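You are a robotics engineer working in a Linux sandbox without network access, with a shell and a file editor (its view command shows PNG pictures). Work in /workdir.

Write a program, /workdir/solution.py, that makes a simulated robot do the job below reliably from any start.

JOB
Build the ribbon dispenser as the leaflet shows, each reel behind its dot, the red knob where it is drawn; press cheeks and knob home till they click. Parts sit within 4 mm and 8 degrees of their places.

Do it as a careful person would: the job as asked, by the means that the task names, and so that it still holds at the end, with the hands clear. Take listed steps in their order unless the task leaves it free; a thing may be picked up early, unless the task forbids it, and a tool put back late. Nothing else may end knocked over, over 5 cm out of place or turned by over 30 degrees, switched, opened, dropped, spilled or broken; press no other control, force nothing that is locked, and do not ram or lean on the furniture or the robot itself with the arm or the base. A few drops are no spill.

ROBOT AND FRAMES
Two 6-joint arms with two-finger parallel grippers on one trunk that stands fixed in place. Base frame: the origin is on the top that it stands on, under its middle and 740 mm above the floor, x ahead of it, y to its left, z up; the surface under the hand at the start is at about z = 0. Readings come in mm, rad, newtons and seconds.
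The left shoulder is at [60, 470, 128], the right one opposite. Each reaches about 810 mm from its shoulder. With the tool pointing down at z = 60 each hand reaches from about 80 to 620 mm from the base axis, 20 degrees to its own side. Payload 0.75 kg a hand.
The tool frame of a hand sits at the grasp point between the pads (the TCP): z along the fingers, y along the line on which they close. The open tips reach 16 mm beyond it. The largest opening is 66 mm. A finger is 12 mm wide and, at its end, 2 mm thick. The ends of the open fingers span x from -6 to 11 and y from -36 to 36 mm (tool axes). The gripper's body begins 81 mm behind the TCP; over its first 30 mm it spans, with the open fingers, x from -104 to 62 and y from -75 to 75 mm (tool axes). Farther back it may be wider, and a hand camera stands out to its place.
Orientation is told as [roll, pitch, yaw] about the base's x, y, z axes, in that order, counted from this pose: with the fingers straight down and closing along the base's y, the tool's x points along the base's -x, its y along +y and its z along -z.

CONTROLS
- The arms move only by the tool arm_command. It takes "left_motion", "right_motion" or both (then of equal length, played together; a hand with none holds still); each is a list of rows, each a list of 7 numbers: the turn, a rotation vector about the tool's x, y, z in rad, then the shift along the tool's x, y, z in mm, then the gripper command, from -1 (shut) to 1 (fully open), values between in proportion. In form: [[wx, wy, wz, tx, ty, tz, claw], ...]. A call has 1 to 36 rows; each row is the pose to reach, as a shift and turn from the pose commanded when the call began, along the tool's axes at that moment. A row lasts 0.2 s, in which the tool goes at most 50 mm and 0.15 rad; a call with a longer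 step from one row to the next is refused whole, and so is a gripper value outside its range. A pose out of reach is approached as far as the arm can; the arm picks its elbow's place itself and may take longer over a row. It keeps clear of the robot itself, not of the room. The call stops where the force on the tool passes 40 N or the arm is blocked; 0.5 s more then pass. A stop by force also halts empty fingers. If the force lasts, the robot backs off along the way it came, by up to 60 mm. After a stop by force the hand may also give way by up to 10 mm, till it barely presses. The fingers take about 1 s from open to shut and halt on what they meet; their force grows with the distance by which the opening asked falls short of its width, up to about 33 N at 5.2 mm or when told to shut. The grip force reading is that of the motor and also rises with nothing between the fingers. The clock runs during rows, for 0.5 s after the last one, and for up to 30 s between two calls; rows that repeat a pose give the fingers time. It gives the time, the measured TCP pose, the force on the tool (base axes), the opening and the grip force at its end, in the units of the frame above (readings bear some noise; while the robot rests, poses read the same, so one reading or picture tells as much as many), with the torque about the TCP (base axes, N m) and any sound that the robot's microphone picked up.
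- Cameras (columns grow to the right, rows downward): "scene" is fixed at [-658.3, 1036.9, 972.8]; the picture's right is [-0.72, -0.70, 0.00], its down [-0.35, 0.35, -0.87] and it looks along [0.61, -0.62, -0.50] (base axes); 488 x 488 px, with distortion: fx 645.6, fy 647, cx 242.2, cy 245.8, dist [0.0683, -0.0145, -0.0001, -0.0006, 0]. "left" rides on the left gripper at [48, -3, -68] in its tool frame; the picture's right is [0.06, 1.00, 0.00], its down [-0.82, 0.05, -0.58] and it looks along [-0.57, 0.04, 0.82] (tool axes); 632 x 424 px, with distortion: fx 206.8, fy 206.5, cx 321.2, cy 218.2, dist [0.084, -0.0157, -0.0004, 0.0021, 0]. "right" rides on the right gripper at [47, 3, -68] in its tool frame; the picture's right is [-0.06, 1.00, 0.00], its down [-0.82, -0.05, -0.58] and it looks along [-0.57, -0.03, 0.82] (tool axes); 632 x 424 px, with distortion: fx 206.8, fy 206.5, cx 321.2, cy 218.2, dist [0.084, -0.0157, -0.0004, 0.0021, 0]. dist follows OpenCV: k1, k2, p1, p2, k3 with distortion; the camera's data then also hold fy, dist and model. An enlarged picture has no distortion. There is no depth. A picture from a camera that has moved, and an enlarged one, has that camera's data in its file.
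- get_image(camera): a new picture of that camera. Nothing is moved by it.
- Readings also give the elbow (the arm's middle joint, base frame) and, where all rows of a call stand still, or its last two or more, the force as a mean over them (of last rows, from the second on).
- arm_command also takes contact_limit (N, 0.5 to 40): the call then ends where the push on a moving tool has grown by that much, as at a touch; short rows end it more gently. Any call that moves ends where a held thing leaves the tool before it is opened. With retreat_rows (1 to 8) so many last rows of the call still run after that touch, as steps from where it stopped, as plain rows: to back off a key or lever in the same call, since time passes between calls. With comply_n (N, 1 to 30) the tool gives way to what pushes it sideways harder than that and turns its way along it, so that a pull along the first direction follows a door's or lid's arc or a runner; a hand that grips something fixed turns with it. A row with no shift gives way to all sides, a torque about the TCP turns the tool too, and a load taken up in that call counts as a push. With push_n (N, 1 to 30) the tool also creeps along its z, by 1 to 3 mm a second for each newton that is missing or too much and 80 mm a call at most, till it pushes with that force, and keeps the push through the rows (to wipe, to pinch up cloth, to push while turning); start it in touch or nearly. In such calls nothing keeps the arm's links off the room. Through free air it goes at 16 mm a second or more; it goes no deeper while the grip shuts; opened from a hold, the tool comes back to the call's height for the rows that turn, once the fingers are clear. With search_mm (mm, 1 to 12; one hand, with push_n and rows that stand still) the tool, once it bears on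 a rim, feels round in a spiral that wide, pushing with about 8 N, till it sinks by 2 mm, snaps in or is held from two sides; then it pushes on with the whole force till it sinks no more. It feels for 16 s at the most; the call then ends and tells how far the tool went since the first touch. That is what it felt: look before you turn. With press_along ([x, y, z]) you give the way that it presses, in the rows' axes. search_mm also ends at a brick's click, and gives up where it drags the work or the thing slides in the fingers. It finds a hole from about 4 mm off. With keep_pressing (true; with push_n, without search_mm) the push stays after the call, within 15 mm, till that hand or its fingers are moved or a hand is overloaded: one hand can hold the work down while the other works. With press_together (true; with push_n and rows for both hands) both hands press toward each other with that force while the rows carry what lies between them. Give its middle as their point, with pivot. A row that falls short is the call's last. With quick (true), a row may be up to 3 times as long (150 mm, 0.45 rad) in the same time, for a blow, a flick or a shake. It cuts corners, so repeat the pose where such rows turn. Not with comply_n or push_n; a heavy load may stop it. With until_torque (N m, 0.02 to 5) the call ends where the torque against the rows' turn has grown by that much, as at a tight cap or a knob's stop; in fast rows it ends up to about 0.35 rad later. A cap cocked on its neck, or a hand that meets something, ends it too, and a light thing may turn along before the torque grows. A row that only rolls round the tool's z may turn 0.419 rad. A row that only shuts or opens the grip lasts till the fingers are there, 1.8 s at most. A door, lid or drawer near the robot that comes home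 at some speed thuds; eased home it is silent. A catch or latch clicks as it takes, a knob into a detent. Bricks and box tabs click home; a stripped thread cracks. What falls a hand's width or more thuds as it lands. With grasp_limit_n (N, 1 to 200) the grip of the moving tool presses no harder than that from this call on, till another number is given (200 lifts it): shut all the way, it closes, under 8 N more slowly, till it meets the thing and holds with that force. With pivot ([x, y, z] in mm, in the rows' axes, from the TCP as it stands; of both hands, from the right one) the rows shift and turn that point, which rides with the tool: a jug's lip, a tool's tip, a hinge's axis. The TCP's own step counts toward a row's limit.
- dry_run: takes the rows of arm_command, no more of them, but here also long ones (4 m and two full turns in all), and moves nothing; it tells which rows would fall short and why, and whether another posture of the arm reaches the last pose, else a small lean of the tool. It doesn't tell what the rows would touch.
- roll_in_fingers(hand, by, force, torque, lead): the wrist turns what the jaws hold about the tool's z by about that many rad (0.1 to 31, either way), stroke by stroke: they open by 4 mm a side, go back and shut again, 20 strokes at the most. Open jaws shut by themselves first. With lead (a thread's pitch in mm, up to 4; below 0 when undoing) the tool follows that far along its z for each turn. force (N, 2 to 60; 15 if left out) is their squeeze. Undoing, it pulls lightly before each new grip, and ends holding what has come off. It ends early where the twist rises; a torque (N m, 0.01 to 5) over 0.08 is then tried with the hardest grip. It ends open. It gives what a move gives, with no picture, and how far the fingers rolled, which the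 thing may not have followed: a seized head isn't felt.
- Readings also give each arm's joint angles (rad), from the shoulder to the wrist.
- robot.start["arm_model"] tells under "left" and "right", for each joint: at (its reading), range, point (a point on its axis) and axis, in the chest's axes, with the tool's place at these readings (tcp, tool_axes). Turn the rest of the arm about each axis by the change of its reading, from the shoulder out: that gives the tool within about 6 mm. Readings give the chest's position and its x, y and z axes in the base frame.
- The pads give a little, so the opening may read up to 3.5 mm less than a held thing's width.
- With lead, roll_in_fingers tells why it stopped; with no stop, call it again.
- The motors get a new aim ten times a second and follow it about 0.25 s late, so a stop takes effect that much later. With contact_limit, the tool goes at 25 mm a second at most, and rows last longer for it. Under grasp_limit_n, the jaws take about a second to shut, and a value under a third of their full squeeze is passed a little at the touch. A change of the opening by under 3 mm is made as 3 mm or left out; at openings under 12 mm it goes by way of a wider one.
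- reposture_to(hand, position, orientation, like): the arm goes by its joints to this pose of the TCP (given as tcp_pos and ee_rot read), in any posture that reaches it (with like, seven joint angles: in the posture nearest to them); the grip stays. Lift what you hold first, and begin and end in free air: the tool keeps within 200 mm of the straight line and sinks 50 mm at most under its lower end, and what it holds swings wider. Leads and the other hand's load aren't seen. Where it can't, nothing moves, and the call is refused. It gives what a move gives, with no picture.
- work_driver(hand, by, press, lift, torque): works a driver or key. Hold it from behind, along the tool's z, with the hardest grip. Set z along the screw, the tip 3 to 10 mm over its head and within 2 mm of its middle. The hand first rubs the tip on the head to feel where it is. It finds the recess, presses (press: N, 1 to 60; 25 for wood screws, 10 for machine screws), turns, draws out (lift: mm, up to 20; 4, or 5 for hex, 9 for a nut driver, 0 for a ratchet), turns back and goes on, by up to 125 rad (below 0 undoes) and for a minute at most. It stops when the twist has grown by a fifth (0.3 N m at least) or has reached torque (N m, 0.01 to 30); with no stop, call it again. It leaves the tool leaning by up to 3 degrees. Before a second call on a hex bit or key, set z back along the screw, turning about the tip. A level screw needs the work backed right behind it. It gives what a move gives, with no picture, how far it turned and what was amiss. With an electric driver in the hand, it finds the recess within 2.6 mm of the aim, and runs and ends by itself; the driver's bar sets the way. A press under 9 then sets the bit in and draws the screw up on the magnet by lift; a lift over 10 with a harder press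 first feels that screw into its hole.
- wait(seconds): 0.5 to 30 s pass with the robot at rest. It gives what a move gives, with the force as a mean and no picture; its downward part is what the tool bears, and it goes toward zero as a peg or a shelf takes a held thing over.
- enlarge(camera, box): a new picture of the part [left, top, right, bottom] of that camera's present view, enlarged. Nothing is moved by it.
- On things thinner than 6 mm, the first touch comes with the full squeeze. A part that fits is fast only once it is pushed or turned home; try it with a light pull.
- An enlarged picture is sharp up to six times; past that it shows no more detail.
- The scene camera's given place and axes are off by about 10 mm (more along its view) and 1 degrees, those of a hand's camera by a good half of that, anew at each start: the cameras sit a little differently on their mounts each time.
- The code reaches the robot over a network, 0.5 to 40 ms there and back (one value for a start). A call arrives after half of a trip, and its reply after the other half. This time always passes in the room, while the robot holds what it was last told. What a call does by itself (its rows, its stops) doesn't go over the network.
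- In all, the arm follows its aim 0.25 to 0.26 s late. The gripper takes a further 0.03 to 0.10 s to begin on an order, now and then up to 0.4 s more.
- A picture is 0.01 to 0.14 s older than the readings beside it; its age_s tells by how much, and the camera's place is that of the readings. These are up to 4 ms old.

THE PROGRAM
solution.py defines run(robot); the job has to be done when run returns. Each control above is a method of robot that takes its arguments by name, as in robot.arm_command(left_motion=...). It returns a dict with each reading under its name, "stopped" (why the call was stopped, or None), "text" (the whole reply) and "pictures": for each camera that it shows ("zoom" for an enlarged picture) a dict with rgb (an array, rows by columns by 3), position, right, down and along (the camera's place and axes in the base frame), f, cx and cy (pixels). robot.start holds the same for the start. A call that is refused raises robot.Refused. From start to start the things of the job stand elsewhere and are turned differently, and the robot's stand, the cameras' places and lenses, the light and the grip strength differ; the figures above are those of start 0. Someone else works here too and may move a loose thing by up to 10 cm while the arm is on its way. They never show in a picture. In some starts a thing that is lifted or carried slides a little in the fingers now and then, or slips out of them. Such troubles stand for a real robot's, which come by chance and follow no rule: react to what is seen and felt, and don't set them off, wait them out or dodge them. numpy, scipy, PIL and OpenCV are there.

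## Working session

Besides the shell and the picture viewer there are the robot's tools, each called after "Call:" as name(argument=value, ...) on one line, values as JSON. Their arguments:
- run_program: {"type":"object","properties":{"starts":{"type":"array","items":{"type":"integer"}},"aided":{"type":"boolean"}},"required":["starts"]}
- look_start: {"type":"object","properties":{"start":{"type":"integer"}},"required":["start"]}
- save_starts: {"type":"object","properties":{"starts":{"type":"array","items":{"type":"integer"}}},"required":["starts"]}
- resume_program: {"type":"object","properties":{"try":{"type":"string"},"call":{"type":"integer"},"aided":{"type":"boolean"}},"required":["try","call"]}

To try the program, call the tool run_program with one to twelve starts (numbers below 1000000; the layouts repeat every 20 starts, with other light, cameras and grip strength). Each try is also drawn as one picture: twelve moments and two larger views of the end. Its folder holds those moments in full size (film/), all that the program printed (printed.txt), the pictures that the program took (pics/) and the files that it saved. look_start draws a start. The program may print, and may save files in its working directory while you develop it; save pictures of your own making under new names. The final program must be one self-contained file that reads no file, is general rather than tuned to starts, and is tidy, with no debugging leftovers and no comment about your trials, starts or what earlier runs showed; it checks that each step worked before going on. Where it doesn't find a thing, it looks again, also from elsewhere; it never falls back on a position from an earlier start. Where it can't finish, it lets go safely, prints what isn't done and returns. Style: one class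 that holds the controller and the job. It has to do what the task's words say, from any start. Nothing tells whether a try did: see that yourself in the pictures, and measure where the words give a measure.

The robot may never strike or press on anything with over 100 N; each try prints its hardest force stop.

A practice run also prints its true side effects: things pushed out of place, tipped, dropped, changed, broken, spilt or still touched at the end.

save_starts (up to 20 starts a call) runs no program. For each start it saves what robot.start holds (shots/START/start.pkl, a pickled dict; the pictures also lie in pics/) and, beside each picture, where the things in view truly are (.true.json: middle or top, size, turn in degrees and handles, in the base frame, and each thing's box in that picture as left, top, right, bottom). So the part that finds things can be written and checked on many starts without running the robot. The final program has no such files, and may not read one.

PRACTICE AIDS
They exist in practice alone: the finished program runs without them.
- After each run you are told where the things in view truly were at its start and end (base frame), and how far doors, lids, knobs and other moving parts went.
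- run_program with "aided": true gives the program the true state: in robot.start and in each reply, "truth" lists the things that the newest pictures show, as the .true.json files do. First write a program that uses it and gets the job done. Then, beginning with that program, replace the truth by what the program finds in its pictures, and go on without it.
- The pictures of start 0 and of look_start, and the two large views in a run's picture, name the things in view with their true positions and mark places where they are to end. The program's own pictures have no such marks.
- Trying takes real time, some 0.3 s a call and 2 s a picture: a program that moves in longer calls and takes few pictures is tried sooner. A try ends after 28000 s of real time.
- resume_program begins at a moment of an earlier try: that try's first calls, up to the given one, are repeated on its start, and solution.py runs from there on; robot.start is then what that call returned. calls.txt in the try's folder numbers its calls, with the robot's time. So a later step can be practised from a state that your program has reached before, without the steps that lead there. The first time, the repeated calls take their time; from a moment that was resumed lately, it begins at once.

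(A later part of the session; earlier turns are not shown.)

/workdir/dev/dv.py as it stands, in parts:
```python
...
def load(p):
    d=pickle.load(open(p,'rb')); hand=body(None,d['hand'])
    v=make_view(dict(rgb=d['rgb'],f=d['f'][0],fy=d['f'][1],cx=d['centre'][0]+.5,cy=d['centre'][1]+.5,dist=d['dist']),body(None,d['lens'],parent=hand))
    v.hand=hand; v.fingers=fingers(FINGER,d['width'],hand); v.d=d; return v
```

Call:
run_program(starts=[120,121,122,123,124,125,126,127,128,129])

```text
start 120: the program ran to its end; ended at 980 s after 567 calls; force stops 0; side effects: none; picture: runs/045_start120/film.png
truly, at the start (base frame, mm): dispenser base middle [252.0, -36.0, 14.0], turned -88.0 degrees; satin reel middle [421.0, -168.0, 36.0], turned 180.0 degrees; satin reel middle [421.0, -56.0, 36.0], turned 180.0 degrees; satin reel middle [421.0, -224.0, 36.0], turned 180.0 degrees; satin reel middle [421.0, -112.0, 36.0], turned 180.0 degrees; dispenser rod middle [395.0, 183.0, 27.0], turned 0.0 degrees; end cheek middle [474.0, 161.0, 39.0], turned -90.0 degrees; end cheek middle [474.0, 86.0, 39.0], turned -90.0 degrees; rod knob middle [483.0, 316.0, 19.0], turned 104.0 degrees; reel rack middle [420.0, -140.0, 8.0], turned -90.0 degrees; parts board middle [441.0, 182.0, 14.0], turned -90.0 degrees; dispenser leaflet middle [635.0, -18.0, 133.0], turned -90.0 degrees
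truly, at the end (base frame, mm): dispenser base middle [242.0, -5.0, 14.0], turned -90.0 degrees; satin reel middle [245.0, 58.0, 48.0], turned 2.0 degrees; satin reel middle [245.0, 17.0, 48.0], turned -180.0 degrees; satin reel middle [245.0, -27.0, 48.0], turned -180.0 degrees; satin reel middle [247.0, -67.0, 48.0], turned -180.0 degrees; dispenser rod middle [246.0, -2.0, 47.0], turned 0.0 degrees; end cheek middle [245.0, 97.0, 39.0], turned -90.0 degrees; end cheek middle [245.0, -107.0, 39.0], turned -90.0 degrees; rod knob middle [246.0, -124.0, 47.0], turned -180.0 degrees; teal t-shirt middle [331.0, 573.0, 36.0], its own corners (two of the hem, then the upper outer ends) [[335.0, 494.0, 5.0], [327.0, 566.0, 5.0], [429.0, 622.0, 5.0], [254.0, 518.0, 5.0]], the middle of its top edge [354.0, 657.0, 9.0], 20% lying open; checked napkin middle [309.0, -584.0, 20.0], its own corners [[237.0, -535.0, 1.0], [278.0, -643.0, 1.0], [277.0, -620.0, 38.0], [365.0, -463.0, 3.0]], 22% lying open; washing tub middle [340.0, 570.0, 35.0], turned 0.0 degrees; parts board middle [440.0, 182.0, 14.0], turned -90.0 degrees; reel rack middle [420.0, -140.0, 8.0], turned -90.0 degrees
Setback: the purple reel is not seen on its seat.
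The ribbon dispenser is built.

start 121: the program ran to its end; ended at 3844 s after 2279 calls; force stops 212, the hardest at 62 N; side effects: none; picture: runs/045_start121/film.png
truly, at the start (base frame, mm): dispenser base middle [228.0, -83.0, 14.0], turned 68.0 degrees; satin reel middle [421.0, -218.0, 36.0], turned -180.0 degrees; satin reel middle [421.0, -106.0, 36.0], turned -180.0 degrees; satin reel middle [421.0, -274.0, 36.0], turned -180.0 degrees; satin reel middle [421.0, -162.0, 36.0], turned -180.0 degrees; dispenser rod middle [379.0, 138.0, 27.0], turned -2.0 degrees; end cheek middle [457.0, 114.0, 39.0], turned -92.0 degrees; end cheek middle [454.0, 39.0, 39.0], turned -92.0 degrees; rod knob middle [466.0, 157.0, 19.0], turned 0.0 degrees; reel rack middle [420.0, -190.0, 8.0], turned -90.0 degrees; parts board middle [425.0, 135.0, 14.0], turned -92.0 degrees; dispenser leaflet middle [626.0, -26.0, 133.0], turned -92.0 degrees; teal t-shirt middle [330.0, 523.0, 36.0], its own corners (two of the hem, then the upper outer ends) [[335.0, 444.0, 5.0], [327.0, 516.0, 5.0], [429.0, 572.0, 5.0], [254.0, 468.0, 5.0]], the middle of its top edge [353.0, 607.0, 9.0], 20% lying open; washing tub middle [340.0, 520.0, 35.0], turned 0.0 degrees
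truly, at the end (base frame, mm): dispenser base middle [211.0, -298.0, 14.0], turned -101.0 degrees; satin reel middle [215.0, -229.0, 39.0], turned 97.0 degrees; satin reel middle [421.0, -106.0, 36.0], turned -180.0 degrees; satin reel middle [421.0, -274.0, 36.0], turned -180.0 degrees; satin reel middle [317.0, -93.0, 28.0], turned 88.0 degrees; dispenser rod middle [379.0, 140.0, 27.0], turned -2.0 degrees; end cheek middle [235.0, -199.0, 39.0], turned 79.0 degrees; end cheek middle [195.0, -399.0, 39.0], turned -101.0 degrees; rod knob middle [465.0, 159.0, 19.0], turned 0.0 degrees; teal t-shirt middle [330.0, 523.0, 36.0], its own corners (two of the hem, then the upper outer ends) [[335.0, 444.0, 5.0], [327.0, 516.0, 5.0], [429.0, 572.0, 5.0], [254.0, 468.0, 5.0]], the middle of its top edge [353.0, 607.0, 9.0], 20% lying open; washing tub middle [340.0, 520.0, 35.0], turned 0.0 degrees; checked napkin middle [309.0, -633.0, 20.0], its own corners [[237.0, -584.0, 1.0], [278.0, -693.0, 1.0], [277.0, -669.0, 38.0], [365.0, -513.0, 3.0]], 22% lying open; reel rack middle [420.0, -190.0, 8.0], turned -90.0 degrees; parts board middle [424.0, 137.0, 14.0], turned -92.0 degrees
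Setback: the pink reel is not seen on its seat.
Setback: the pink reel does not go into its pocket.
Setback: the base could not be put in its place.
Setback: the base could not be put in its place.
Setback: the base could not be put in its place.
Setback: the base could not be put in its place.
Setback: the base could not be put in its place.
Setback: the base could not be put in its place.
Setback: the base could not be put in its place.
Setback: the base could not be put in its place.
Setback: the base could not be put in its place.
Setback: the base could not be put in its place.
Setback: the base could not be put in its place.
Not done: pink cheek (not clicked home), purple cheek (not clicked home), pink reel, yellow reel, teal reel, purple reel, rod, knob.

start 122: the program ran to its end; ended at 867 s after 527 calls; force stops 0; side effects: none; picture: runs/045_start122/film.png
truly, at the start (base frame, mm): dispenser base middle [218.0, -37.0, 14.0], turned -150.0 degrees; satin reel middle [421.0, -218.0, 36.0], turned 180.0 degrees; satin reel middle [421.0, -106.0, 36.0], turned 180.0 degrees; satin reel middle [421.0, -274.0, 36.0], turned 180.0 degrees; satin reel middle [421.0, -162.0, 36.0], turned 180.0 degrees; dispenser rod middle [384.0, 141.0, 27.0], turned 0.0 degrees; end cheek middle [463.0, 120.0, 39.0], turned -90.0 degrees; end cheek middle [463.0, 45.0, 39.0], turned -90.0 degrees; rod knob middle [483.0, 189.0, 19.0], turned -2.0 degrees; reel rack middle [420.0, -190.0, 8.0], turned -90.0 degrees; parts board middle [430.0, 140.0, 14.0], turned -90.0 degrees; dispenser leaflet middle [630.0, -37.0, 133.0], turned -89.0 degrees; teal t-shirt middle [331.0, 523.0, 36.0], its own corners (two of the hem, then the upper outer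 ends) [[335.0, 444.0, 5.0], [327.0, 516.0, 5.0], [429.0, 572.0, 5.0], [254.0, 468.0, 5.0]], the middle of its top edge [354.0, 607.0, 9.0], 20% lying open
truly, at the end (base frame, mm): dispenser base middle [237.0, -32.0, 14.0], turned -88.0 degrees; satin reel middle [239.0, 31.0, 48.0], turned -178.0 degrees; satin reel middle [239.0, -9.0, 48.0], turned -178.0 degrees; satin reel middle [241.0, -54.0, 48.0], turned -178.0 degrees; satin reel middle [243.0, -95.0, 48.0], turned -177.0 degrees; dispenser rod middle [242.0, -28.0, 47.0], turned 2.0 degrees; end cheek middle [237.0, 70.0, 39.0], turned -87.0 degrees; end cheek middle [245.0, -134.0, 39.0], turned -88.0 degrees; rod knob middle [246.0, -151.0, 47.0], turned -178.0 degrees; teal t-shirt middle [331.0, 523.0, 36.0], its own corners (two of the hem, then the upper outer ends) [[335.0, 444.0, 5.0], [327.0, 516.0, 5.0], [429.0, 572.0, 5.0], [254.0, 468.0, 5.0]], the middle of its top edge [354.0, 607.0, 9.0], 20% lying open; washing tub middle [340.0, 520.0, 35.0], turned 0.0 degrees; checked napkin middle [309.0, -634.0, 20.0], its own corners [[237.0, -585.0, 1.0], [278.0, -693.0, 1.0], [277.0, -670.0, 38.0], [365.0, -513.0, 3.0]], 22% lying open; reel rack middle [420.0, -190.0, 8.0], turned -90.0 degrees; parts board middle [430.0, 141.0, 14.0], turned -90.0 degrees
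Setback: a part has slipped from the fingers.
The ribbon dispenser is built.

start 123: the program ran to its end; ended at 789 s after 501 calls; force stops 0; side effects: none; picture: runs/045_start123/film.png
truly, at the start (base frame, mm): dispenser base middle [235.0, -66.0, 14.0], turned -124.0 degrees; satin reel middle [421.0, -168.0, 36.0], turned 180.0 degrees; satin reel middle [421.0, -56.0, 36.0], turned 180.0 degrees; satin reel middle [421.0, -224.0, 36.0], turned 180.0 degrees; satin reel middle [421.0, -112.0, 36.0], turned 180.0 degrees; dispenser rod middle [382.0, 192.0, 27.0], turned 0.0 degrees; end cheek middle [461.0, 171.0, 39.0], turned -90.0 degrees; end cheek middle [461.0, 96.0, 39.0], turned -90.0 degrees; rod knob middle [463.0, 207.0, 19.0], turned 154.0 degrees; reel rack middle [420.0, -140.0, 8.0], turned -90.0 degrees; parts board middle [428.0, 191.0, 14.0], turned -90.0 degrees; dispenser leaflet middle [631.0, -3.0, 133.0], turned -92.0 degrees
truly, at the end (base frame, mm): dispenser base middle [242.0, 3.0, 14.0], turned -90.0 degrees; satin reel middle [245.0, 65.0, 48.0], turned 0.0 degrees; satin reel middle [246.0, 25.0, 48.0], turned -180.0 degrees; satin reel middle [244.0, -18.0, 48.0], turned 180.0 degrees; satin reel middle [245.0, -60.0, 48.0], turned -179.0 degrees; dispenser rod middle [246.0, 7.0, 47.0], turned 0.0 degrees; end cheek middle [245.0, 105.0, 39.0], turned 90.0 degrees; end cheek middle [245.0, -99.0, 39.0], turned -90.0 degrees; rod knob middle [246.0, -116.0, 47.0], turned -180.0 degrees; teal t-shirt middle [331.0, 573.0, 36.0], its own corners (two of the hem, then the upper outer ends) [[335.0, 494.0, 5.0], [327.0, 566.0, 5.0], [429.0, 622.0, 5.0], [254.0, 518.0, 5.0]], the middle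 of its top edge [354.0, 657.0, 9.0], 20% lying open; checked napkin middle [309.0, -584.0, 20.0], its own corners [[237.0, -535.0, 1.0], [278.0, -643.0, 1.0], [277.0, -620.0, 38.0], [365.0, -463.0, 3.0]], 22% lying open; washing tub middle [340.0, 570.0, 35.0], turned 0.0 degrees; parts board middle [427.0, 192.0, 14.0], turned -90.0 degrees; reel rack middle [420.0, -140.0, 8.0], turned -90.0 degrees
The ribbon dispenser is built.

start 124: the program ran to its end; ended at 876 s after 501 calls; force stops 0; side effects: none; picture: runs/045_start124/film.png
truly, at the start (base frame, mm): dispenser base middle [217.0, 68.0, 14.0], turned -109.0 degrees; satin reel middle [421.0, -218.0, 36.0], turned -180.0 degrees; satin reel middle [421.0, -106.0, 36.0], turned -180.0 degrees; satin reel middle [421.0, -274.0, 36.0], turned -180.0 degrees; satin reel middle [421.0, -162.0, 36.0], turned -180.0 degrees; dispenser rod middle [387.0, 132.0, 27.0], turned 3.0 degrees; end cheek middle [467.0, 115.0, 39.0], turned -87.0 degrees; end cheek middle [471.0, 40.0, 39.0], turned -87.0 degrees; rod knob middle [463.0, 200.0, 19.0], turned 93.0 degrees; parts board middle [433.0, 134.0, 14.0], turned -87.0 degrees; reel rack middle [420.0, -190.0, 8.0], turned -90.0 degrees; dispenser leaflet middle [629.0, -41.0, 133.0], turned -89.0 degrees; teal t-shirt middle [330.0, 523.0, 36.0], its own corners (two of the hem, then the upper outer ends) [[335.0, 444.0, 5.0], [327.0, 516.0, 5.0], [429.0, 572.0, 5.0], [254.0, 468.0, 5.0]], the middle of its top edge [353.0, 607.0, 9.0], 20% lying open; washing tub middle [340.0, 520.0, 35.0], turned 0.0 degrees
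truly, at the end (base frame, mm): dispenser base middle [242.0, -23.0, 14.0], turned -90.0 degrees; satin reel middle [245.0, 41.0, 48.0], turned 0.0 degrees; satin reel middle [245.0, -3.0, 48.0], turned 180.0 degrees; satin reel middle [245.0, -44.0, 48.0], turned -180.0 degrees; satin reel middle [245.0, -85.0, 48.0], turned -180.0 degrees; dispenser rod middle [246.0, -19.0, 47.0], turned 0.0 degrees; end cheek middle [245.0, 79.0, 39.0], turned -90.0 degrees; end cheek middle [246.0, -125.0, 39.0], turned -90.0 degrees; rod knob middle [247.0, -142.0, 47.0], turned -180.0 degrees; teal t-shirt middle [330.0, 523.0, 36.0], its own corners (two of the hem, then the upper outer ends) [[335.0, 444.0, 5.0], [327.0, 516.0, 5.0], [429.0, 572.0, 5.0], [254.0, 468.0, 5.0]], the middle of its top edge [353.0, 607.0, 9.0], 20% lying open; washing tub middle [340.0, 520.0, 35.0], turned 0.0 degrees; checked napkin middle [309.0, -633.0, 20.0], its own corners [[237.0, -584.0, 1.0], [278.0, -693.0, 1.0], [277.0, -669.0, 38.0], [365.0, -513.0, 3.0]], 22% lying open; reel rack middle [420.0, -190.0, 8.0], turned -90.0 degrees; parts board middle [433.0, 134.0, 14.0], turned -87.0 degrees
The ribbon dispenser is built.

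start 125: the program ran to its end; ended at 891 s after 515 calls; force stops 0; side effects: none; picture: runs/045_start125/film.png
truly, at the start (base frame, mm): dispenser base middle [224.0, -115.0, 14.0], turned 92.0 degrees; satin reel middle [421.0, -168.0, 36.0], turned -180.0 degrees; satin reel middle [421.0, -56.0, 36.0], turned -180.0 degrees; satin reel middle [421.0, -224.0, 36.0], turned -180.0 degrees; satin reel middle [421.0, -112.0, 36.0], turned -180.0 degrees; dispenser rod middle [384.0, 191.0, 27.0], turned 0.0 degrees; end cheek middle [463.0, 170.0, 39.0], turned -90.0 degrees; end cheek middle [463.0, 95.0, 39.0], turned -90.0 degrees; rod knob middle [482.0, 347.0, 14.0], turned -82.0 degrees; reel rack middle [420.0, -140.0, 8.0], turned -90.0 degrees; parts board middle [430.0, 190.0, 14.0], turned -90.0 degrees; dispenser leaflet middle [628.0, -18.0, 133.0], turned -88.0 degrees
truly, at the end (base frame, mm): dispenser base middle [244.0, 2.0, 14.0], turned -90.0 degrees; satin reel middle [246.0, 65.0, 48.0], turned 0.0 degrees; satin reel middle [247.0, 23.0, 48.0], turned -180.0 degrees; satin reel middle [246.0, -18.0, 48.0], turned -180.0 degrees; satin reel middle [247.0, -60.0, 48.0], turned -180.0 degrees; dispenser rod middle [248.0, 7.0, 47.0], turned 0.0 degrees; end cheek middle [247.0, 104.0, 39.0], turned 90.0 degrees; end cheek middle [248.0, -100.0, 39.0], turned -90.0 degrees; rod knob middle [249.0, -115.0, 47.0], turned -180.0 degrees; teal t-shirt middle [330.0, 573.0, 36.0], its own corners (two of the hem, then the upper outer ends) [[335.0, 494.0, 5.0], [327.0, 566.0, 5.0], [429.0, 622.0, 5.0], [254.0, 518.0, 5.0]], the middle of its top edge [353.0, 657.0, 9.0], 20% lying open; checked napkin middle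 [309.0, -583.0, 20.0], its own corners [[237.0, -534.0, 1.0], [278.0, -643.0, 1.0], [277.0, -619.0, 38.0], [365.0, -463.0, 3.0]], 22% lying open; washing tub middle [340.0, 570.0, 35.0], turned 0.0 degrees; parts board middle [430.0, 191.0, 14.0], turned -90.0 degrees; reel rack middle [420.0, -140.0, 8.0], turned -90.0 degrees
Setback: a part has slipped from the fingers.
The ribbon dispenser is built.

start 126: the program ran to its end; ended at 719 s after 446 calls; force stops 0; side effects: none; picture: runs/045_start126/film.png
truly, at the start (base frame, mm): dispenser base middle [218.0, -69.0, 14.0], turned -102.0 degrees; satin reel middle [421.0, -318.0, 36.0], turned -180.0 degrees; satin reel middle [421.0, -206.0, 36.0], turned -180.0 degrees; satin reel middle [421.0, -374.0, 36.0], turned -180.0 degrees; satin reel middle [421.0, -262.0, 36.0], turned -180.0 degrees; dispenser rod middle [377.0, 35.0, 27.0], turned 4.0 degrees; end cheek middle [457.0, 19.0, 39.0], turned -86.0 degrees; end cheek middle [462.0, -56.0, 39.0], turned -86.0 degrees; rod knob middle [463.0, 176.0, 19.0], turned -169.0 degrees; reel rack middle [420.0, -290.0, 8.0], turned -90.0 degrees; parts board middle [422.0, 37.0, 14.0], turned -86.0 degrees; dispenser leaflet middle [622.0, -143.0, 133.0], turned -88.0 degrees; teal t-shirt middle [330.0, 423.0, 36.0], its own corners (two of the hem, then the upper outer ends) [[335.0, 344.0, 5.0], [327.0, 416.0, 5.0], [429.0, 472.0, 5.0], [254.0, 368.0, 5.0]], the middle of its top edge [354.0, 507.0, 9.0], 20% lying open; washing tub middle [340.0, 420.0, 35.0], turned 0.0 degrees
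truly, at the end (base frame, mm): dispenser base middle [241.0, -93.0, 14.0], turned -90.0 degrees; satin reel middle [246.0, -30.0, 48.0], turned 180.0 degrees; satin reel middle [244.0, -71.0, 48.0], turned 180.0 degrees; satin reel middle [244.0, -113.0, 48.0], turned 180.0 degrees; satin reel middle [245.0, -157.0, 48.0], turned 180.0 degrees; dispenser rod middle [246.0, -90.0, 47.0], turned 0.0 degrees; end cheek middle [245.0, 9.0, 39.0], turned -90.0 degrees; end cheek middle [244.0, -195.0, 39.0], turned -90.0 degrees; rod knob middle [245.0, -212.0, 47.0], turned 0.0 degrees; teal t-shirt middle [330.0, 423.0, 36.0], its own corners (two of the hem, then the upper outer ends) [[335.0, 344.0, 5.0], [327.0, 416.0, 5.0], [429.0, 472.0, 5.0], [254.0, 368.0, 5.0]], the middle of its top edge [354.0, 507.0, 9.0], 20% lying open; washing tub middle [340.0, 420.0, 35.0], turned 0.0 degrees; reel rack middle [420.0, -290.0, 8.0], turned -90.0 degrees; checked napkin middle [309.0, -733.0, 20.0], its own corners [[237.0, -684.0, 1.0], [278.0, -793.0, 1.0], [277.0, -769.0, 38.0], [365.0, -613.0, 3.0]], 22% lying open
The ribbon dispenser is built.

start 127: the program ran to its end; ended at 814 s after 499 calls; force stops 0; side effects: none; picture: runs/045_start127/film.png
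truly, at the start (base frame, mm): dispenser base middle [238.0, -223.0, 14.0], turned -167.0 degrees; satin reel middle [421.0, -318.0, 36.0], turned -180.0 degrees; satin reel middle [421.0, -206.0, 36.0], turned -180.0 degrees; satin reel middle [421.0, -374.0, 36.0], turned -180.0 degrees; satin reel middle [421.0, -262.0, 36.0], turned -180.0 degrees; dispenser rod middle [383.0, 40.0, 27.0], turned -2.0 degrees; end cheek middle [461.0, 16.0, 39.0], turned -92.0 degrees; end cheek middle [458.0, -59.0, 39.0], turned -92.0 degrees; rod knob middle [477.0, 164.0, 19.0], turned -109.0 degrees; parts board middle [429.0, 37.0, 14.0], turned -92.0 degrees; reel rack middle [420.0, -290.0, 8.0], turned -90.0 degrees; dispenser leaflet middle [630.0, -161.0, 133.0], turned -89.0 degrees; teal t-shirt middle [330.0, 423.0, 36.0], its own corners (two of the hem, then the upper outer ends) [[335.0, 344.0, 5.0], [327.0, 416.0, 5.0], [429.0, 472.0, 5.0], [254.0, 368.0, 5.0]], the middle of its top edge [354.0, 507.0, 9.0], 20% lying open; washing tub middle [340.0, 420.0, 35.0], turned 0.0 degrees
truly, at the end (base frame, mm): dispenser base middle [239.0, -93.0, 14.0], turned -89.0 degrees; satin reel middle [242.0, -29.0, 48.0], turned -179.0 degrees; satin reel middle [243.0, -71.0, 48.0], turned -179.0 degrees; satin reel middle [244.0, -115.0, 48.0], turned -179.0 degrees; satin reel middle [243.0, -156.0, 48.0], turned -179.0 degrees; dispenser rod middle [242.0, -89.0, 47.0], turned 1.0 degrees; end cheek middle [240.0, 9.0, 39.0], turned -89.0 degrees; end cheek middle [244.0, -195.0, 39.0], turned -89.0 degrees; rod knob middle [244.0, -212.0, 47.0], turned 1.0 degrees; teal t-shirt middle [330.0, 423.0, 36.0], its own corners (two of the hem, then the upper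 outer ends) [[335.0, 344.0, 5.0], [327.0, 416.0, 5.0], [429.0, 472.0, 5.0], [254.0, 368.0, 5.0]], the middle of its top edge [354.0, 507.0, 9.0], 20% lying open; washing tub middle [340.0, 420.0, 35.0], turned 0.0 degrees; reel rack middle [421.0, -290.0, 8.0], turned -90.0 degrees; checked napkin middle [309.0, -733.0, 20.0], its own corners [[237.0, -684.0, 1.0], [278.0, -793.0, 1.0], [277.0, -769.0, 38.0], [365.0, -613.0, 3.0]], 22% lying open
The ribbon dispenser is built.

start 128: the program ran to its end; ended at 1027 s after 583 calls; force stops 0; side effects: none; picture: runs/045_start128/film.png
truly, at the start (base frame, mm): dispenser base middle [237.0, -108.0, 14.0], turned -104.0 degrees; satin reel middle [421.0, -268.0, 36.0], turned -180.0 degrees; satin reel middle [421.0, -156.0, 36.0], turned -180.0 degrees; satin reel middle [421.0, -324.0, 36.0], turned -180.0 degrees; satin reel middle [421.0, -212.0, 36.0], turned -180.0 degrees; dispenser rod middle [394.0, 88.0, 27.0], turned -1.0 degrees; end cheek middle [472.0, 66.0, 39.0], turned -91.0 degrees; end cheek middle [471.0, -9.0, 39.0], turned -91.0 degrees; rod knob middle [482.0, 109.0, 19.0], turned -166.0 degrees; parts board middle [440.0, 86.0, 14.0], turned -91.0 degrees; reel rack middle [420.0, -240.0, 8.0], turned -90.0 degrees; dispenser leaflet middle [628.0, -100.0, 133.0], turned -89.0 degrees
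truly, at the end (base frame, mm): dispenser base middle [239.0, -60.0, 14.0], turned -89.0 degrees; satin reel middle [243.0, 3.0, 48.0], turned -180.0 degrees; satin reel middle [242.0, -39.0, 48.0], turned -179.0 degrees; satin reel middle [242.0, -81.0, 48.0], turned -179.0 degrees; satin reel middle [243.0, -123.0, 48.0], turned -179.0 degrees; dispenser rod middle [243.0, -56.0, 47.0], turned 1.0 degrees; end cheek middle [242.0, 42.0, 39.0], turned 91.0 degrees; end cheek middle [244.0, -162.0, 39.0], turned -89.0 degrees; rod knob middle [244.0, -179.0, 47.0], turned 1.0 degrees; teal t-shirt middle [330.0, 473.0, 36.0], its own corners (two of the hem, then the upper outer ends) [[335.0, 394.0, 5.0], [327.0, 466.0, 5.0], [429.0, 522.0, 5.0], [254.0, 418.0, 5.0]], the middle of its top edge [353.0, 557.0, 9.0], 20% lying open; washing tub middle [340.0, 470.0, 35.0], turned 0.0 degrees; reel rack middle [420.0, -240.0, 8.0], turned -90.0 degrees; checked napkin middle [309.0, -683.0, 20.0], its own corners [[237.0, -634.0, 1.0], [278.0, -743.0, 1.0], [277.0, -719.0, 38.0], [365.0, -563.0, 3.0]], 22% lying open; parts board middle [439.0, 87.0, 14.0], turned -91.0 degrees
Setback: the pink cheek is not seen on its seat.
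The ribbon dispenser is built.

start 129: the program ran to its end; ended at 799 s after 476 calls; force stops 0; side effects: none; picture: runs/045_start129/film.png
truly, at the start (base frame, mm): dispenser base middle [234.0, -186.0, 14.0], turned 52.0 degrees; satin reel middle [421.0, -268.0, 36.0], turned -180.0 degrees; satin reel middle [421.0, -156.0, 36.0], turned -180.0 degrees; satin reel middle [421.0, -324.0, 36.0], turned -180.0 degrees; satin reel middle [421.0, -212.0, 36.0], turned -180.0 degrees; dispenser rod middle [384.0, 91.0, 27.0], turned 0.0 degrees; end cheek middle [463.0, 70.0, 39.0], turned -90.0 degrees; end cheek middle [463.0, -5.0, 39.0], turned -90.0 degrees; rod knob middle [475.0, 183.0, 19.0], turned 27.0 degrees; parts board middle [430.0, 90.0, 14.0], turned -90.0 degrees; reel rack middle [420.0, -240.0, 8.0], turned -90.0 degrees; dispenser leaflet middle [627.0, 1.0, 133.0], turned -89.0 degrees; teal t-shirt middle [330.0, 473.0, 36.0], its own corners (two of the hem, then the upper outer ends) [[335.0, 394.0, 5.0], [327.0, 466.0, 5.0], [429.0, 522.0, 5.0], [254.0, 418.0, 5.0]], the middle of its top edge [353.0, 557.0, 9.0], 20% lying open; washing tub middle [340.0, 470.0, 35.0], turned 0.0 degrees
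truly, at the end (base frame, mm): dispenser base middle [227.0, -61.0, 14.0], turned -94.0 degrees; satin reel middle [235.0, 3.0, 48.0], turned 177.0 degrees; satin reel middle [231.0, -39.0, 48.0], turned 176.0 degrees; satin reel middle [229.0, -81.0, 48.0], turned 176.0 degrees; satin reel middle [227.0, -124.0, 48.0], turned 177.0 degrees; dispenser rod middle [232.0, -58.0, 47.0], turned -4.0 degrees; end cheek middle [237.0, 41.0, 39.0], turned -93.0 degrees; end cheek middle [224.0, -163.0, 39.0], turned -94.0 degrees; rod knob middle [224.0, -180.0, 47.0], turned 176.0 degrees; teal t-shirt middle [330.0, 473.0, 36.0], its own corners (two of the hem, then the upper outer ends) [[335.0, 394.0, 5.0], [327.0, 466.0, 5.0], [429.0, 522.0, 5.0], [254.0, 418.0, 5.0]], the middle of its top edge [353.0, 557.0, 9.0], 20% lying open; washing tub middle [340.0, 470.0, 35.0], turned 0.0 degrees; reel rack middle [420.0, -240.0, 8.0], turned -90.0 degrees; checked napkin middle [309.0, -683.0, 20.0], its own corners [[237.0, -634.0, 1.0], [278.0, -743.0, 1.0], [277.0, -719.0, 38.0], [365.0, -563.0, 3.0]], 22% lying open; parts board middle [430.0, 90.0, 14.0], turned -90.0 degrees
The ribbon dispenser is built.
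```

View /workdir/runs/045_start121/film.png

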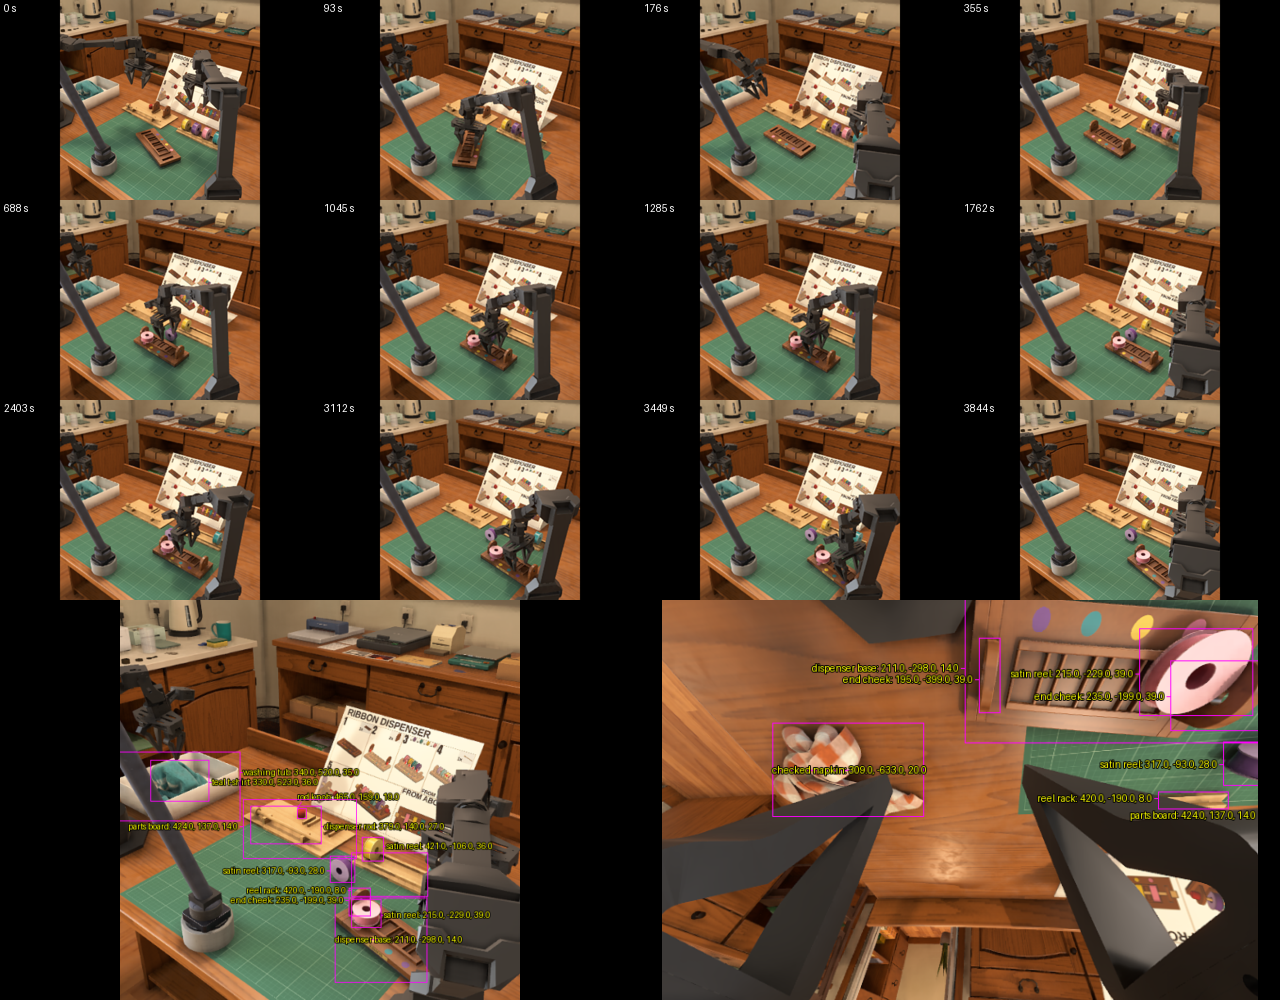

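```bash
cd /workdir/runs/045_start121; ls; cat printed.txt | head -5; cmp /workdir/solution.py /workdir/dev/bak6/final_c.py && echo same; python3 - <<'E'
import glob,json,numpy as np
F=sorted(glob.glob('pics/*.png'),key=lambda f:int(f[5:].split('_')[0]))
print(len(F))
for f in F[70:175]:
    j=json.load(open(f[:-4]+'.json')); print(f[5:-4].replace('_zoom',''),*np.round(j['position']).astype(int).tolist(),end='; ')
print(); print({k:v for k,v in j.items()})
E
```

```text
calls.txt
film
film.png
pics
printed.txt
solution.py
Setback: the pink reel is not seen on its seat.
Setback: the pink reel does not go into its pocket.
Setback: the base could not be put in its place.
Setback: the base could not be put in its place.
Setback: the base could not be put in its place.
same
530
221 205 29 192; 222 205 29 192; 225 204 27 152; 226 204 28 152; 237 206 29 148; 238 206 29 148; 246 202 24 142; 247 202 24 142; 251 201 19 179; 252 201 19 179; 254 201 19 180; 258 184 173 269; 259 184 173 269; 263 209 -108 262; 264 209 -108 262; 267 185 110 290; 268 185 110 291; 271 247 -66 288; 272 247 -66 288; 276 222 126 291; 277 222 126 291; 280 203 -61 284; 281 203 -61 284; 285_left 148 156 293; 286 148 156 293; 287 148 156 293; 290 382 -169 207; 295 381 -168 168; 301 379 -169 149; 303 204 30 188; 304 204 30 188; 306 203 34 168; 307 203 34 168; 320 202 27 149; 321 202 27 149; 329 202 12 147; 330 202 12 147; 334 202 -3 149; 335 202 -3 149; 344 203 -19 154; 345 203 -19 154; 349 205 -43 163; 350 205 -43 163; 363 242 -68 137; 364 242 -68 137; 366 242 -72 171; 371 186 98 267; 372 186 98 268; 374 334 -114 118; 382 341 -124 151; 386 249 -171 166; 390 242 -165 148; 394 242 -163 117; 404_right 241 -149 117; 410 246 -184 168; 412 248 -178 168; 416 242 -169 148; 420 241 -169 117; 430_right 241 -156 117; 436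 247 -190 167; 438 249 -183 167; 442 242 -175 148; 446 242 -175 116; 456_right 242 -161 117; 462 246 -194 167; 464 248 -188 167; 468 243 -180 147; 472 243 -181 117; 482_right 243 -167 117; 487 246 -200 166; 490 248 -194 166; 494 242 -186 146; 498 243 -186 116; 508_right 243 -172 117; 513 246 -207 167; 515 248 -200 167; 520 242 -192 148; 524 243 -191 118; 534_right 243 -177 116; 541 255 -220 210; 545 188 64 268; 546 188 63 268; 547 188 63 268; 550 247 -206 166; 554 242 -197 147; 558 241 -198 115; 570 248 -213 167; 572 247 -206 166; 577 243 -197 147; 581 244 -198 117; 591_right 243 -184 117; 596 245 -218 167; 598 247 -211 167; 602 241 -202 148; 606 243 -204 117; 617_right 243 -188 117; 622 246 -222 167; 624 246 -215 166; 628 244 -208 148; 632 243 -207 118; 643_right 243 -194 116; 648 244 -228 168; 650 247 -221 168; 654 243 -212 148; 658 240 -213 117; 
{'position': [240.5, -212.7, 116.8], 'right': [-0.9978, 0.0036, 0.0663], 'down': [0.0371, 0.8583, 0.5119], 'along': [-0.055, 0.5133, -0.8565], 'f': 236.4, 'cx': 347.3, 'cy': 233.5, 'age_s': 0.031}
```

```bash
cd /workdir; ls; ls runs | tail -12; wc -l dev/*.py | tail -40; cmp solution.py dev/bak6/final_c.py && echo same
```

```text
__pycache__
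dev
pics
runs
shots
solution.py
start0
044_start118
044_start119
045_start120
045_start121
045_start122
045_start123
045_start124
045_start125
045_start126
045_start127
045_start128
045_start129
    11 dev/t21.py
    30 dev/t22.py
    12 dev/t23.py
    14 dev/t24.py
    13 dev/t25.py
    19 dev/t26.py
    17 dev/t27.py
    12 dev/t28.py
    15 dev/t29.py
    10 dev/t3.py
    13 dev/t30.py
    16 dev/t31.py
    22 dev/t32.py
    21 dev/t33.py
    10 dev/t34.py
    17 dev/t35.py
     5 dev/t36.py
     7 dev/t37.py
    15 dev/t38.py
    29 dev/t4.py
    38 dev/t40.py
    39 dev/t41.py
    33 dev/t42.py
    29 dev/t43.py
    19 dev/t44.py
    23 dev/t45.py
    13 dev/t46.py
    41 dev/t47.py
    21 dev/t48.py
     5 dev/t49.py
    12 dev/t5.py
    19 dev/t50.py
     6 dev/t51.py
    19 dev/t6.py
    35 dev/t7.py
    47 dev/t8.py
    30 dev/t9.py
     4 dev/tail.py
    11 dev/viz.py
  5403 total
same
```

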